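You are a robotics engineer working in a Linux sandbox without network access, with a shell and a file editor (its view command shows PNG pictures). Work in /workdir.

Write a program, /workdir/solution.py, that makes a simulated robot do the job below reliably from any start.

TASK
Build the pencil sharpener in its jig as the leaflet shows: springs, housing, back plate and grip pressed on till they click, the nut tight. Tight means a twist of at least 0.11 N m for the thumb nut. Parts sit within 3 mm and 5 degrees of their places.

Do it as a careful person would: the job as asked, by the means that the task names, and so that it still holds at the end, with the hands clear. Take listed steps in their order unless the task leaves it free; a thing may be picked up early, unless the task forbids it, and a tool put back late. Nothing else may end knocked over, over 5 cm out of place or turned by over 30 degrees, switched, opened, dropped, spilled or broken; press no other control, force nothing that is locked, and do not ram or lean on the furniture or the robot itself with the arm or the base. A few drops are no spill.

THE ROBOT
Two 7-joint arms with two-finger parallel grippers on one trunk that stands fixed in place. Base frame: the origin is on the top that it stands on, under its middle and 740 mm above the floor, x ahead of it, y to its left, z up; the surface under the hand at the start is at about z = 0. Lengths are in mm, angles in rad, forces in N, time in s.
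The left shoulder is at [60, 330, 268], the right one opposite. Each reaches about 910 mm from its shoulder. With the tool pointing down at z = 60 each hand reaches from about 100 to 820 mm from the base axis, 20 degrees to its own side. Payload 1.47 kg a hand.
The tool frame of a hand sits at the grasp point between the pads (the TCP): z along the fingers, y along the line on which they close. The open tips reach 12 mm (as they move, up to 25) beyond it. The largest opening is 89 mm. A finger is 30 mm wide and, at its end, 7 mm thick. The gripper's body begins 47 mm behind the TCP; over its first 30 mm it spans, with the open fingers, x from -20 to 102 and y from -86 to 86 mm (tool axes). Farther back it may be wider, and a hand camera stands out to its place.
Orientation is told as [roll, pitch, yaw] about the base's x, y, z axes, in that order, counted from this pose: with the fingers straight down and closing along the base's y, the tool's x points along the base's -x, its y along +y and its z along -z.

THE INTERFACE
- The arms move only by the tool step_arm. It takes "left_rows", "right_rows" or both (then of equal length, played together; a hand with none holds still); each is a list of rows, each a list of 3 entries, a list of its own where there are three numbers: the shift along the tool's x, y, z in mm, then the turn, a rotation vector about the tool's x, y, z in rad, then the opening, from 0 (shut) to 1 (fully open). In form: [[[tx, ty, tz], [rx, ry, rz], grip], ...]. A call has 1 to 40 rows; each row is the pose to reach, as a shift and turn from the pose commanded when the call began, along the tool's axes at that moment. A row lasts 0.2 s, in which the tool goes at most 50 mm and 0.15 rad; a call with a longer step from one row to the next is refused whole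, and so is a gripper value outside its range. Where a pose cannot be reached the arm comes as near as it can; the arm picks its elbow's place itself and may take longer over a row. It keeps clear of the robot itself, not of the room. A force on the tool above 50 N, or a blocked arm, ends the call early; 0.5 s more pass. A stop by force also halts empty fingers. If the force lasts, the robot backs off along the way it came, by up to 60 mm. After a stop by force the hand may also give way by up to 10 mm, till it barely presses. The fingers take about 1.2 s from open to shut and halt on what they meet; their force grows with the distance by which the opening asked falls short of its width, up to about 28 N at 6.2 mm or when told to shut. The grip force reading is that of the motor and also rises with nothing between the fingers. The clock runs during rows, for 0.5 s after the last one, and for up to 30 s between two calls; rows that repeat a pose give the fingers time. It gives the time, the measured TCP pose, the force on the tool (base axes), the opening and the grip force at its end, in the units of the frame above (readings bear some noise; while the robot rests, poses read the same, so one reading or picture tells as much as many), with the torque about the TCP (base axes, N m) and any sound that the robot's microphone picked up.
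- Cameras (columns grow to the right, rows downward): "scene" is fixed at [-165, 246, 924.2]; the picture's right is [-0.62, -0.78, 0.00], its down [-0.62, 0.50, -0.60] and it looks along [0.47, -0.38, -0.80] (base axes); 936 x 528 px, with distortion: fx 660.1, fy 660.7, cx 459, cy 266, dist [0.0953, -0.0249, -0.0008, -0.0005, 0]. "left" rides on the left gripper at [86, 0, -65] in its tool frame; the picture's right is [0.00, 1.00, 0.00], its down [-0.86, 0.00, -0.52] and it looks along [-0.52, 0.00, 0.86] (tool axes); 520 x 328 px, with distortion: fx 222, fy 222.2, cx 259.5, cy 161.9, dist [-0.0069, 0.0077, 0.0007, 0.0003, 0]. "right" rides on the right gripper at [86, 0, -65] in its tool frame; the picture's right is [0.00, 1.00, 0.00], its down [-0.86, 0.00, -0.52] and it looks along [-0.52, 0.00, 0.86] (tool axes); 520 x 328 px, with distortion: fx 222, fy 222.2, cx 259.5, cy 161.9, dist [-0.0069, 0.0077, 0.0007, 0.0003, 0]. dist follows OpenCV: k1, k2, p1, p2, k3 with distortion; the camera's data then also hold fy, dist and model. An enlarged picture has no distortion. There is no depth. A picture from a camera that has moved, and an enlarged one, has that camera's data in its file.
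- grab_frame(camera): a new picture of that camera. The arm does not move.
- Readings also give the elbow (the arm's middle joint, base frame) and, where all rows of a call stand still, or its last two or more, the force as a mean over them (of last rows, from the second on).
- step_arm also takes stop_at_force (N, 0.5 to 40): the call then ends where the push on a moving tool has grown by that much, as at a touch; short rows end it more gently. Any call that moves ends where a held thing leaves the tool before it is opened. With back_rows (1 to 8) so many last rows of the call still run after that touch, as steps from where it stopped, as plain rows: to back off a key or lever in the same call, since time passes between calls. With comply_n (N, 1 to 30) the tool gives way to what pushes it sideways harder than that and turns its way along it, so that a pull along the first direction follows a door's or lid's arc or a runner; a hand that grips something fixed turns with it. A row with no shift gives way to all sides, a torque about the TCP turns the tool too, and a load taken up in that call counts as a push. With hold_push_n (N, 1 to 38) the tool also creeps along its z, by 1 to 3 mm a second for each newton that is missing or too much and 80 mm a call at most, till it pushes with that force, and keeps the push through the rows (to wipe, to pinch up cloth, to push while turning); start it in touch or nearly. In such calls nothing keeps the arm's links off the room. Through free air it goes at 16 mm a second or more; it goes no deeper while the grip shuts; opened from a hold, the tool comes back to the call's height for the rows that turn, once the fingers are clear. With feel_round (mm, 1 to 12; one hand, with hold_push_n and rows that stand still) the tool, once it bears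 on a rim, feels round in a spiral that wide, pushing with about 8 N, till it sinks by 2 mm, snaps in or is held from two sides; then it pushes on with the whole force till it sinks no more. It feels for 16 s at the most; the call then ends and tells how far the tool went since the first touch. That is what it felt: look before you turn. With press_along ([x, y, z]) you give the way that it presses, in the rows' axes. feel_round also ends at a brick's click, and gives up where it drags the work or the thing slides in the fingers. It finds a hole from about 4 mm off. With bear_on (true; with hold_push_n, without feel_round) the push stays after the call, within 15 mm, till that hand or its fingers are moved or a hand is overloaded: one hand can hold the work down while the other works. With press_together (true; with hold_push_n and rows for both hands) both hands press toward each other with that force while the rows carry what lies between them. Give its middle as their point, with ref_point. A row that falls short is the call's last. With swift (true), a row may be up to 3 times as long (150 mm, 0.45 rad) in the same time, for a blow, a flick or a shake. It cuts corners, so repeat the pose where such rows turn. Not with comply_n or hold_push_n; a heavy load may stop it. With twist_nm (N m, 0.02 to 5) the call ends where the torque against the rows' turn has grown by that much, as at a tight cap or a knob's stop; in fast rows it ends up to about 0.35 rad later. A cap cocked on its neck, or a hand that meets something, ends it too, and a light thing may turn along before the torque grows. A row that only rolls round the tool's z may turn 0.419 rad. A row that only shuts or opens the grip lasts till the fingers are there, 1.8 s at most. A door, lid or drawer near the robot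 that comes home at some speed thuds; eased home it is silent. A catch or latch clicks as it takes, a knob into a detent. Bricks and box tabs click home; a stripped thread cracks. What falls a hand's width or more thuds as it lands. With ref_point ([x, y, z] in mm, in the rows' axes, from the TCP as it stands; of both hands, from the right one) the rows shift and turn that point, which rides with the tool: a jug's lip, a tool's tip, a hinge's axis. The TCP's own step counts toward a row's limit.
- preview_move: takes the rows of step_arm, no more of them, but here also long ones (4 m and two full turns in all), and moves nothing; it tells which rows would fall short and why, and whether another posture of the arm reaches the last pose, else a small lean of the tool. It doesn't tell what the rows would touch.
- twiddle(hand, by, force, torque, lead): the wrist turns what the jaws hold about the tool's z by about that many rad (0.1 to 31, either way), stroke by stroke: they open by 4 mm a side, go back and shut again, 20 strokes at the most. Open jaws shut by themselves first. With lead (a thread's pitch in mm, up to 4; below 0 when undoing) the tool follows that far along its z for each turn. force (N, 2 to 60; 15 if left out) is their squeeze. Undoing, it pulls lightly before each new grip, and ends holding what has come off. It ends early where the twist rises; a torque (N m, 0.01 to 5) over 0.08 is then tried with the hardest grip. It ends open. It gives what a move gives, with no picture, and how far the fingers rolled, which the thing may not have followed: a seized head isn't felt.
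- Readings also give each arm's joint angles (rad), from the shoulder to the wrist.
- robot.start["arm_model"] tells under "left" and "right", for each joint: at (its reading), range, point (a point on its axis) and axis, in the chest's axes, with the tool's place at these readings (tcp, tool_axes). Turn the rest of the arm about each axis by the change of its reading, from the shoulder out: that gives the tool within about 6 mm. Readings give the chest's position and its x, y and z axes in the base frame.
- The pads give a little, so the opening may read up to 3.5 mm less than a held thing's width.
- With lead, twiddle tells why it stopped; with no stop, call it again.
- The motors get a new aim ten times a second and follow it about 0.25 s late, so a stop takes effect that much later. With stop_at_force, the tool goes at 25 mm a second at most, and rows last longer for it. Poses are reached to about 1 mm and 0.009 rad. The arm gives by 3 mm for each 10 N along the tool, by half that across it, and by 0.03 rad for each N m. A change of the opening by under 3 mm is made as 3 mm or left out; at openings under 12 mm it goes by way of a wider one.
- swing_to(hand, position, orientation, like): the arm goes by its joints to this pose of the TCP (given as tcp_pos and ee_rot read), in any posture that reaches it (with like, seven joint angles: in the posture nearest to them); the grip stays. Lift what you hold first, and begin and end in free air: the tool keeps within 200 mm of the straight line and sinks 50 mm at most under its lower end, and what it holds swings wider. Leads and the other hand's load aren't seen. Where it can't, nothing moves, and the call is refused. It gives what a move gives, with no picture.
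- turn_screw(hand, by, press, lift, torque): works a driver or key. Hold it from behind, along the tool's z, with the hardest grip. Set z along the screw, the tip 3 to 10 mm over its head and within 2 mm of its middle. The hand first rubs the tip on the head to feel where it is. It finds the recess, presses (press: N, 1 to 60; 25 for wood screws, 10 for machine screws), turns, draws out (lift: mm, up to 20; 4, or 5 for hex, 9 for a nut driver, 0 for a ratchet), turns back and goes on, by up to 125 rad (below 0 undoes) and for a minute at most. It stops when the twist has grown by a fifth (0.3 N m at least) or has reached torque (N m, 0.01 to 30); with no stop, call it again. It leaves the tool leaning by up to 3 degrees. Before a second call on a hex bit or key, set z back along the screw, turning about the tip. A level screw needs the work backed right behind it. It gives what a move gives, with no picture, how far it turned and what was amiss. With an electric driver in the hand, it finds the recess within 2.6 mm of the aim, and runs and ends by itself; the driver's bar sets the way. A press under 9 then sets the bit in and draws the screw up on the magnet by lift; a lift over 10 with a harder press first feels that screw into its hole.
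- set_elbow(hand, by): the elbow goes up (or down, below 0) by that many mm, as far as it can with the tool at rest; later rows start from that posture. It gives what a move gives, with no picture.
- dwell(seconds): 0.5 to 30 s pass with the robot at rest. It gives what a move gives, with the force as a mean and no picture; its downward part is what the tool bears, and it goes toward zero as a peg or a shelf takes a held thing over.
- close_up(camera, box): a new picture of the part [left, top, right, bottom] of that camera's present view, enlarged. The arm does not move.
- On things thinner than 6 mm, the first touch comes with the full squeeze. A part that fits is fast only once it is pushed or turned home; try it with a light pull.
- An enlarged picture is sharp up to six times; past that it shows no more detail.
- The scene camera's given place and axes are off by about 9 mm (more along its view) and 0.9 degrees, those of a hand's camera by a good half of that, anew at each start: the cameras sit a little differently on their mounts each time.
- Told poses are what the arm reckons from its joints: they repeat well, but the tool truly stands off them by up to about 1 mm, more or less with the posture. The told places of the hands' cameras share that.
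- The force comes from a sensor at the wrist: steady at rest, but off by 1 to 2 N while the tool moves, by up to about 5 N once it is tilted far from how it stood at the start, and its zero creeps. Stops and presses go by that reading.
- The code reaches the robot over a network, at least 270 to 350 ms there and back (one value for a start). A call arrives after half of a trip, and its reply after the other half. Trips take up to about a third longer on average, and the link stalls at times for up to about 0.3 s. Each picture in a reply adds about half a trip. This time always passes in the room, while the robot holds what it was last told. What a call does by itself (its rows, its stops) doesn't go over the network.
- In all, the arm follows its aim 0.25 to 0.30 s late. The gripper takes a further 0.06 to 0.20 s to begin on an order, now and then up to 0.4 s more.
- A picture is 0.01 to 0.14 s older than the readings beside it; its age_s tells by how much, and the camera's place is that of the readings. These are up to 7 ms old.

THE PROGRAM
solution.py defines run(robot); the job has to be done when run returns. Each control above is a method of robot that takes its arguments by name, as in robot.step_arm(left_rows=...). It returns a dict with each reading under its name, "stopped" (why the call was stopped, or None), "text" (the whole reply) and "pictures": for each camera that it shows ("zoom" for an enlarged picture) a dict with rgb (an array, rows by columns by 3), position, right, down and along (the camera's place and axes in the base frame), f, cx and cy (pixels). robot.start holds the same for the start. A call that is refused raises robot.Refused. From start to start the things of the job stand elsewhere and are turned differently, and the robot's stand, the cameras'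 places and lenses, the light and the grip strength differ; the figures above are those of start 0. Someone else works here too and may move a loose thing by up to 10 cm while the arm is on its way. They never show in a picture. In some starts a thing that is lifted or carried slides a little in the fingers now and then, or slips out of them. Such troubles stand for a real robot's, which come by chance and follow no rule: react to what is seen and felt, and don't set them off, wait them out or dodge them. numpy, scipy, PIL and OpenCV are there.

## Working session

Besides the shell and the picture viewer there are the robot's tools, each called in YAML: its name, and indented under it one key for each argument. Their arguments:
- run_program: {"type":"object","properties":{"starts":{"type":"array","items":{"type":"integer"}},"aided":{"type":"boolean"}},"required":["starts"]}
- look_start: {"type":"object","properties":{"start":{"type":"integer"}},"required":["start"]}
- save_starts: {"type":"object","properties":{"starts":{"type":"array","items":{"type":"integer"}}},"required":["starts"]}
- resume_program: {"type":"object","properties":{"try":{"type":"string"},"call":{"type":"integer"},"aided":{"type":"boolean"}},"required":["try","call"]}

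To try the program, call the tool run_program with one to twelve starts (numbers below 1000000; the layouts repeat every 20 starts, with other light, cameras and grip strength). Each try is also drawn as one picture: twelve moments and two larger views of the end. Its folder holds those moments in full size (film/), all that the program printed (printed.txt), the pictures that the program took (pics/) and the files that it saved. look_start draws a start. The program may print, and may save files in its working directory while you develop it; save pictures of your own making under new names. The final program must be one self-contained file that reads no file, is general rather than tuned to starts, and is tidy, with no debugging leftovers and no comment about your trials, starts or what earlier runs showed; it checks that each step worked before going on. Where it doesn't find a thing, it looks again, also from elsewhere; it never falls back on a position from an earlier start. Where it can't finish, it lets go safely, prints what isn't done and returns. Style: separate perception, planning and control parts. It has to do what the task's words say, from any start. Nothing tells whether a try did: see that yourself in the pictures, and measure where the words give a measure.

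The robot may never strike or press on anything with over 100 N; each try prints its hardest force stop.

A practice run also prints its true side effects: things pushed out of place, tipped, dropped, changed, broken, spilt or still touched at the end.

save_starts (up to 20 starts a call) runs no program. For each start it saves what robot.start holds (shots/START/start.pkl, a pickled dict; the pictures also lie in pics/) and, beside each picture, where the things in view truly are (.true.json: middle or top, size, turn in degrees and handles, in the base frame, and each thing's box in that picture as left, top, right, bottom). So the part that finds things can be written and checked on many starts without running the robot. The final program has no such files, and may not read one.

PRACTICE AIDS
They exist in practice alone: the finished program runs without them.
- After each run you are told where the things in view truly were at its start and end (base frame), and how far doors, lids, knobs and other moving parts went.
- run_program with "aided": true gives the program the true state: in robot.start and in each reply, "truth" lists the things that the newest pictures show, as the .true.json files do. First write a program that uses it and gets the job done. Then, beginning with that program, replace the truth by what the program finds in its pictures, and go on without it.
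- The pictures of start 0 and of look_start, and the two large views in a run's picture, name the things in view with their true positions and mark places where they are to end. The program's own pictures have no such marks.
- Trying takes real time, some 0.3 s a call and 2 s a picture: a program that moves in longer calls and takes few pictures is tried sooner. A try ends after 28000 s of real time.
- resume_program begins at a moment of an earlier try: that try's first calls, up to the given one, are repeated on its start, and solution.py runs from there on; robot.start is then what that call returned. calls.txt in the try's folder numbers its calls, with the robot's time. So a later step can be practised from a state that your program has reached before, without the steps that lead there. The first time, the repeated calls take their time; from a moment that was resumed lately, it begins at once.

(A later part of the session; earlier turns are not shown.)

```bash
cd /workdir; for s in 178 181 182; do echo "--- $s"; grep -B9 -A3 '^!!' runs/059_start$s/log.txt | cut -c1-190 | head -75; done
```

```text
--- 178
   seek grip 0.57 [ 369.97 -539.98]
   seek collar 0.79 [ 151.64 -330.05]
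   seek bush 0.89 [  94.77 -225.96]
   seek housing 0.85 [179.67 207.4 ]
   survey missing [] t102.7
== saved after find the parts call 66
== fit the chuck call 66 t 108.9 real 144 cpu 21 pics 25
   approach right FETCH [228.75   1.42  95.98  -0.25  -0.  ] w5 aside0 lean0 c0.8 t118.8
  001 locate chuck 0.03 [-4.7 -1.7 -0.0|-0.000 -0.000 -0.056] False truth[-68.6 -26.8  -0.4] yaw -95.0 tilt 0
!! Setback in 'fit the chuck': the chuck isn't where it was. call 73
   seek chuck 0.77 [  37.4  -113.44]
   survey missing [] t125.0
   approach right FETCH [231.73   1.59  95.98  -1.14  -0.  ] w5 aside0 lean0 c1.0 t139.8
--
  046 seated spring 2 0.59 [0.3 -0.5 0.1|-0.010 -0.011 -0.000] seat [-0.5 -0.6 0.1|-0.010 -0.011 0.004] True truth[0.1 0.2 0. ] yaw -108.0 tilt 0
== saved after fit the spring 2 call 232
== fit the bush call 232 t 363.1 real 442 cpu 44 pics 71
   approach right FETCH [117.12   1.25  67.73   0.     0.3 ] w16 aside12 lean0.3 c0.9 t377.7
  047 locate bush 0.81 [-0.5 0.8 -0.0|-0.000 -0.000 0.000] True truth[-0.3  0.2 -0.2] yaw -86.0 tilt 0
   LAPSE 240 [117.12   1.25  67.73   0.     0.3 ] -> [106.35   1.25  30.94  -0.01   0.3 ] at [117.45   1.25  66.1   -0.     0.3 ] ['[-0.6 -0.7 0.2|0.000 -0.000 -0.000]', '[-0.6 -0.7 -38.3|0.
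   LAPSE 241 [117.25   1.25  66.16  -0.01   0.3 ] -> [106.35   1.25  30.94  -0.01   0.3 ] at [117.45   1.25  66.2   -0.     0.3 ] ['[0.0 0.0 -36.9|0.000 0.000 -0.000]'] ['stop_at_force'] tim
   LAPSE 242 [117.25   1.25  66.16  -0.01   0.3 ] -> [106.35   1.25  30.94  -0.01   0.3 ] at [117.45   1.25  66.2   -0.     0.3 ] ['[0.0 0.0 -36.9|0.000 0.000 -0.000]'] ['stop_at_force'] tim
   SHORT [117.12   1.25  67.73   0.     0.3 ] -> [106.35   1.25  30.94  -0.01   0.3 ] at [117.45   1.25  66.2   -0.     0.3 ] J [ 0.97 -0.9   0.42  3.16  0.34  1.17 -0.24] time_s: 381.7 left
!! Setback in 'fit the bush': the fingers met something beside the bush. call 242
   seek bush 0.84 [  94.31 -225.28]
   seek_fallen 048 bush 0.84 at [  94.48 -225.16    0.75] tilt 0.01 views 6 truth[-0.4  0.2 -0.6] yaw -86.0 tilt 0
   approach right FETCH [117.28   1.27  68.26   0.24   0.3 ] w16 aside12 lean0.3 c1.0 t435.5
--
   # 485 swing_to REFUSED it found no way there; nothing moved
   approach right FETCH [544.23   1.3  101.86  -0.2   -0.  ] w3 aside0 lean0 c1.5 t783.4
  117 locate housing 0.82 [-0.7 0.4 -1.0|-0.000 -0.000 0.000] True truth[0.  0.2 0.6] yaw -117.0 tilt 0
  118 locate housing 0.88 [-0.6 -0.3 -0.1|-0.000 -0.000 -0.000] True truth[0.7 0.2 0.8] yaw -117.0 tilt 0
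  119 locate_held housing 0.92 (firm 0.92 loose 0.92) [0.2 -0.0 0.2|-0.001 0.000 0.001]  truth[0.6 0.4 0.7] yaw -117.0 tilt 0
  120 locate_held housing 0.94 (firm 0.94 loose 0.94) [0.2 -0.1 0.2|0.001 -0.001 0.000]  truth[ 0.2 -0.1  0.5] yaw -117.0 tilt 0
   grasp w 3.0 now 3.0 F[-0.2 -0.5 -1. ]
  121 locate_held housing 0.94 (firm 0.94 loose 0.94) [0.2 -0.1 0.2|0.001 -0.000 0.000]  truth[ 0.1 -0.1  0.5] yaw -117.0 tilt 0
   # 501 swing_to stopped (right hand): the held thing left the tool; the commanded pose is now the measured one  [204.8, 195.3, 120.8] t 797.0
!! Setback in 'fit the housing': the part slipped out of the fingers. call 501
   # 503 swing_to REFUSED it found no way there; nothing moved
   # 509 swing_to REFUSED it found no way there; nothing moved
   # 517 swing_to REFUSED it found no way there; nothing moved
--
  202 locate_fitted grip 0.65 [0.6 -0.9 -0.0|-0.000 -0.000 0.000] seat [0.9 -1.1 -0.0|-0.000 -0.000 0.002]  truth[-0.8 -0.1 -1.2] yaw -43.0 tilt 2
  203 seated grip 0.66 [0.5 -0.9 -0.3|-0.002 -0.007 -0.000] seat [0.8 -1.1 -0.3|-0.002 -0.007 0.002] True truth[-0.6 -0.1 -0.8] yaw -43.0 tilt 2
== saved after fit the grip call 832
== turn the crank to its place call 832 t 1454.4 real 1634 cpu 141 pics 221
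  204 locate_crank crank 0.69 [1.0 -0.3 -0.1|-0.002 -0.032 0.006] seat [1.0 -0.3 -0.1|-0.002 -0.032 0.006]  truth[-0.1  0.3  0.1] yaw -180.0 tilt 2
   truth [('spindle', [243.0, -170.0, 77.0], -178.0, 2), ('crank', [224.0, -170.0, 112.0], -180.0, 2), ('thumb nut', [245.0, -170.0, 115.0], -158.0, 2)] jig yaw -0.2
== saved after turn the crank to its place call 841
== take the hands away call 841 t 1469.5 real 1644 cpu 142 pics 223
== saved after take the hands away call 846
!! The sharpener is built. call 846
== end call 846 t 1477.8 real 1649 cpu 142 pics 223
--- 181
   # 310 step_arm touch  [241.4, -119.1, 82.6] t 485.9
   # 314 step_arm touch  [243.4, -119.8, 82.6] t 490.7
   # 319 step_arm touch  [243.5, -118.9, 82.8] t 496.9
   # 321 step_arm touch  [243.2, -119.2, 82.9] t 499.6
   # 322 step_arm touch  [243.1, -119.3, 82.8] t 500.8
   # 324 step_arm touch  [242.9, -118.7, 84.3] t 503.3
   # 325 step_arm touch  [242.9, -118.7, 82.9] t 504.6
   # 327 step_arm touch  [243.6, -119.6, 83.8] t 507.4
   # 328 step_arm touch  [243.7, -119.5, 82.6] t 508.7
!! Setback in 'fit the drawer': the drawer catches on something. call 328
  072 locate_held drawer 0.63 (firm 0.43 loose 0.63) SLID [0.7 -0.1 -4.0|0.005 -0.003 -0.003]  truth[ 0.   0.8 -0.9] yaw -90.0 tilt 0
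  073 locate_held drawer 0.68 (firm 0.49 loose 0.68) SLID [0.7 -0.2 -4.1|0.004 -0.001 -0.003]  truth[-0.   0.7 -0.8] yaw -90.0 tilt 0
  074 locate_held drawer 0.65 (firm 0.65 loose 0.65) [0.5 -0.1 -3.8|0.005 -0.001 -0.003]  truth[ 0.7  0.8 -0.1] yaw -90.0 tilt 0
!! Setback in 'fit the drawer': the drawer has slid in the fingers. call 338
  075 locate_held drawer 0.63 (firm 0.63 loose 0.63) [0.7 -0.1 -4.0|0.005 -0.003 -0.002]  truth[ 0.1  0.9 -0.2] yaw -90.0 tilt 0
   # 347 step_arm touch  [202.7, -13.7, 59.5] t 548.3
   set_down [346.99   1.15  94.5   -1.15  -0.  ]
--
  153 seated back plate 0.81 [0.1 -0.3 0.1|-0.001 0.007 -0.001] seat [0.6 0.3 0.1|-0.001 0.007 -0.003] True truth[0.5 0.3 0.6] yaw -90.0 tilt 0
== saved after fit the back plate call 578
== fit the collar call 578 t 900.8 real 1000 cpu 100 pics 158
   approach right FETCH [161.27   0.29  60.23   0.     0.15] w18 aside8 lean0.15 c0.4 t912.2
  154 locate collar 0.66 [0.6 -0.2 -0.1|0.000 -0.000 -0.000] True truth[ 0.6  0.6 -0.2] yaw -74.0 tilt 0
   LAPSE 586 [161.27   0.29  60.23   0.     0.15] -> [156.89   0.29  28.01   0.     0.15] at [161.31   0.29  57.2    0.     0.15] ['[-0.5 0.3 0.1|-0.000 0.000 -0.000]', '[-0.5 0.3 -32.5|-0.0
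   LAPSE 587 [161.3    0.29  57.2    0.     0.15] -> [156.89   0.29  28.01   0.     0.15] at [161.82   0.29  55.7    0.     0.15] ['[-0.0 -0.0 -29.5|-0.000 0.000 0.000]'] ['stop_at_force'] t
   LAPSE 588 [161.09   0.29  55.81   0.     0.15] -> [156.89   0.29  28.01   0.     0.15] at [161.82   0.29  55.7    0.     0.15] ['[-0.0 -0.0 -28.1|-0.000 0.000 0.000]'] ['stop_at_force'] t
   SHORT [161.27   0.29  60.23   0.     0.15] -> [156.89   0.29  28.01   0.     0.15] at [161.82   0.29  55.7    0.     0.15] J [ 0.03 -0.78  0.41  3.16  0.37  0.9  -0.24] time_s: 916.2 left
!! Setback in 'fit the collar': the fingers met something beside the collar. call 588
   seek collar 0.82 [ 214.22 -284.61]
   seek_fallen 155 collar 0.82 at [ 214.22 -284.61    0.4 ] tilt 0.00 views 6 truth[ 0.8  0.6 -0.3] yaw -74.0 tilt 0
   approach right FETCH [161.56   0.29  60.23   0.26   0.15] w18 aside8 lean0.15 c0.5 t969.7
--
   approach right fit [242.41  -0.54  63.27   0.    -0.  ] w24 aside0.0 lean0.0 c0.0 t1157.7
  186 locate thumb nut 0.78 [-0.1 0.2 -0.0|0.000 -0.000 -0.000] True truth[0.7 0.1 0.1] yaw -103.0 tilt 0
  187 locate thumb nut 0.78 [0.3 0.1 -0.0|0.000 -0.000 -0.000] True truth[0.4 0.2 0.1] yaw -103.0 tilt 0
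  188 locate_held thumb nut 0.80 (firm 0.80 loose 0.80) [0.1 -0.0 -0.5|0.003 0.011 0.001]  truth[0.5 0.1 0.2] yaw -99.0 tilt 0
  189 locate_held thumb nut 0.78 (firm 0.78 loose 0.79) [0.1 -0.1 -0.6|0.003 0.013 0.001]  truth[ 0.4 -0.3 -1.2] yaw -99.0 tilt 0
   grasp w 22.4 now 22.4 F[ 0.1  0.5 -0.6]
  190 locate_held thumb nut 0.80 (firm 0.69 loose 0.80) SLID [0.6 -0.0 -3.7|0.002 0.019 0.001]  truth[1.  0.4 1. ] yaw -68.0 tilt 0
  191 locate_held thumb nut 0.85 (firm 0.68 loose 0.85) SLID [1.1 -0.1 -4.3|0.002 0.020 0.001]  truth[1.4 1.3 1.5] yaw -68.0 tilt 0
  192 locate_held thumb nut 0.83 (firm 0.83 loose 0.83) [1.0 -0.0 -4.2|0.002 0.016 0.001]  truth[1.9 0.  1.2] yaw -68.0 tilt 0
!! Setback in 'fit the thumb nut': the thumb nut has slid in the fingers. call 751
  193 locate_held thumb nut 0.79 (firm 0.79 loose 0.79) [1.1 -0.0 -4.2|0.002 0.017 0.001]  truth[1.  0.2 1.2] yaw -68.0 tilt 0
   # 760 step_arm touch  [329.2, -36.2, 33.1] t 1196.2
   set_down [398.57   0.83  68.1   -0.05  -0.  ]
--
  219 locate_fitted grip 0.63 [-0.6 -0.5 -0.0|-0.000 -0.000 0.000] seat [0.3 -0.5 -0.0|-0.000 -0.000 0.002]  truth[-0.5  0.5 -0.8] yaw -78.0 tilt 2
  220 seated grip 0.64 [-0.6 -0.5 -0.2|-0.004 -0.008 0.000] seat [0.3 -0.6 -0.2|-0.004 -0.008 0.002] True truth[-0.4  0.5 -0.6] yaw -78.0 tilt 2
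== saved after fit the grip call 886
== turn the crank to its place call 886 t 1520.4 real 1643 cpu 142 pics 228
  221 locate_crank crank 0.68 [0.8 -0.2 0.3|-0.001 -0.028 -0.001] seat [0.8 -0.2 0.3|-0.001 -0.028 -0.001]  truth[-0.1  0.2  0. ] yaw -180.0 tilt 2
   truth [('spindle', [293.0, -121.0, 77.0], -178.0, 2), ('crank', [274.0, -121.0, 112.0], -180.0, 2), ('thumb nut', [295.0, -120.0, 115.0], 153.0, 2)] jig yaw -0.2
== saved after turn the crank to its place call 893
== take the hands away call 893 t 1533.6 real 1652 cpu 143 pics 230
== saved after take the hands away call 896
!! The sharpener is built. call 896
== end call 896 t 1540.2 real 1655 cpu 143 pics 230
--- 182
== saved after fit the chuck call 111
== fit the front plate call 111 t 188.1 real 230 cpu 28 pics 38
   approach right fit [450.45   1.37 104.57  -1.42  -0.  ] w58 aside0.0 lean0.0 c0.4 t198.3
  015 locate front plate 0.67 [0.9 -1.0 0.1|0.000 -0.000 -0.001] True truth[ 0.6 -1.  -0.5] yaw -92.0 tilt 0
  016 locate front plate 0.69 [0.6 -0.4 0.0|0.000 0.000 -0.001] True truth[ 0.  -0.6 -0.5] yaw -92.0 tilt 0
  017 locate_held front plate 0.70 (firm 0.70 loose 0.70) [-0.7 0.2 -0.3|0.001 0.003 -0.002]  truth[ 0.1  0.  -0.6] yaw -93.0 tilt 0
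  018 locate_held front plate 0.69 (firm 0.69 loose 0.69) [-0.6 0.1 -0.4|0.001 0.003 -0.003]  truth[ 0.4  0.4 -0.7] yaw -93.0 tilt 0
   grasp w 58.0 now 58.0 F[-0.1  0.1 -0.6]
   # 126 swing_to stopped (right hand): the held thing left the tool; the commanded pose is now the measured one  [149.6, 110.5, 84.2] t 214.3
!! Setback in 'fit the front plate': the part slipped out of the fingers. call 126
   seek front plate 0.69 [162.57 122.56]
   seek_fallen 019 front plate 0.69 at [162.57 122.56   0.4 ] tilt 0.00 views 6 truth[ 0.3 -1.  -0.4] yaw -53.0 tilt 0
   approach right fit [448.91   1.38 104.57  -0.73  -0.  ] w58 aside0.0 lean0.0 c0.2 t256.2
  020 locate front plate 0.10 [0.7 0.8 -0.0|-0.000 0.000 -0.036] False truth[-48.3 -16.9  -0.4] yaw -54.0 tilt 0
!! Setback in 'fit the front plate': the front plate isn't where it was. call 146
   seek front plate 0.71 [113.62 107.37]
   seek_fallen 021 front plate 0.71 at [113.62 107.37   0.4 ] tilt 0.00 views 6 truth[ 0.4 -0.1 -0.4] yaw -54.0 tilt 0
   approach right fit [427.18   1.48 104.57  -0.86  -0.  ] w58 aside0.0 lean0.0 c0.2 t299.6
--
   approach right fit [289.2   -0.97  63.27   0.    -0.  ] w24 aside0.0 lean0.0 c0.0 t1050.4
  179 locate thumb nut 0.78 [-0.3 -2.1 -0.0|-0.000 -0.000 -0.000] True truth[-0.3  0.5  0.1] yaw -74.0 tilt 0
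  180 locate thumb nut 0.78 [-0.3 0.3 -0.0|-0.000 -0.000 -0.000] True truth[0.  0.2 0.1] yaw -74.0 tilt 0
  181 locate_held thumb nut 0.80 (firm 0.80 loose 0.80) [0.3 0.2 -0.7|0.003 0.009 -0.003]  truth[0.3 0.3 0.2] yaw -78.0 tilt 0
  182 locate_held thumb nut 0.77 (firm 0.77 loose 0.77) [0.4 0.2 -0.8|0.004 0.010 -0.003]  truth[-0.2 -0.1 -0.4] yaw -78.0 tilt 0
   grasp w 22.0 now 22.0 F[-0.6  0.4  0. ]
  183 locate_held thumb nut 0.81 (firm 0.70 loose 0.81) SLID [0.7 0.2 -4.0|0.003 0.008 -0.003]  truth[ 1.3 -0.3  0.3] yaw -22.0 tilt 0
  184 locate_held thumb nut 0.85 (firm 0.68 loose 0.85) SLID [1.1 0.1 -4.5|0.003 0.009 -0.003]  truth[ 1.8 -0.4  0.8] yaw -22.0 tilt 0
  185 locate_held thumb nut 0.83 (firm 0.83 loose 0.83) [1.0 0.1 -4.5|0.003 0.008 -0.003]  truth[1.3 0.3 1.4] yaw -22.0 tilt 0
!! Setback in 'fit the thumb nut': the thumb nut has slid in the fingers. call 661
  186 locate_held thumb nut 0.80 (firm 0.80 loose 0.81) [1.1 0.1 -4.5|0.003 0.007 -0.003]  truth[1.5 0.1 1.2] yaw -22.0 tilt 0
   # 670 step_arm touch  [323.0, -252.7, 33.4] t 1089.2
   set_down [273.74   0.29  68.4   -1.07  -0.  ]
--
  212 locate_fitted grip 0.63 [-1.2 0.0 0.0|0.000 -0.000 -0.000] seat [-1.0 -0.1 0.0|0.000 -0.000 0.003]  truth[-0.2  0.3 -0.7] yaw -44.0 tilt 2
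  213 seated grip 0.65 [-1.1 0.1 -0.1|0.002 -0.010 -0.000] seat [-0.9 -0.0 -0.1|0.002 -0.010 0.003] True truth[-0.1  0.3 -0.5] yaw -44.0 tilt 2
== saved after fit the grip call 800
== turn the crank to its place call 800 t 1419.5 real 1542 cpu 137 pics 226
  214 locate_crank crank 0.71 [0.3 -0.0 0.5|-0.001 -0.027 -0.006] seat [0.3 -0.0 0.5|-0.001 -0.027 -0.006]  truth[-0.7 -0.  -1. ] yaw 180.0 tilt 2
   truth [('spindle', [293.0, -170.0, 77.0], -178.0, 2), ('crank', [274.0, -170.0, 111.0], 180.0, 2), ('thumb nut', [295.0, -170.0, 115.0], -161.0, 2)] jig yaw 0.3
== saved after turn the crank to its place call 807
== take the hands away call 807 t 1432.5 real 1551 cpu 138 pics 228
== saved after take the hands away call 810
!! The sharpener is built. call 810
== end call 810 t 1439.1 real 1555 cpu 138 pics 228
```

```bash
cd /workdir; wc -l src/*.py solution.py; cat dev/build.sh; python -m pyflakes solution.py 2>&1 | head; ls runs | tail -3
```

```text
   127 src/00_head.py
   258 src/10_shape.py
   353 src/15_parts.py
   164 src/20_view.py
    71 src/30_fit.py
   200 src/35_search.py
   126 src/36_fallen.py
   224 src/38_world.py
   518 src/40_plan.py
   200 src/50_control.py
   539 src/60_job.py
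  2780 solution.py
  5560 total
#!/bin/bash
# usage: build.sh [extra dev files appended]
cd /workdir; cat src/[0-9]*.py "$@" > solution.py
python3.13: No module named pyflakes
059_start184
059_start185
059_start186
```

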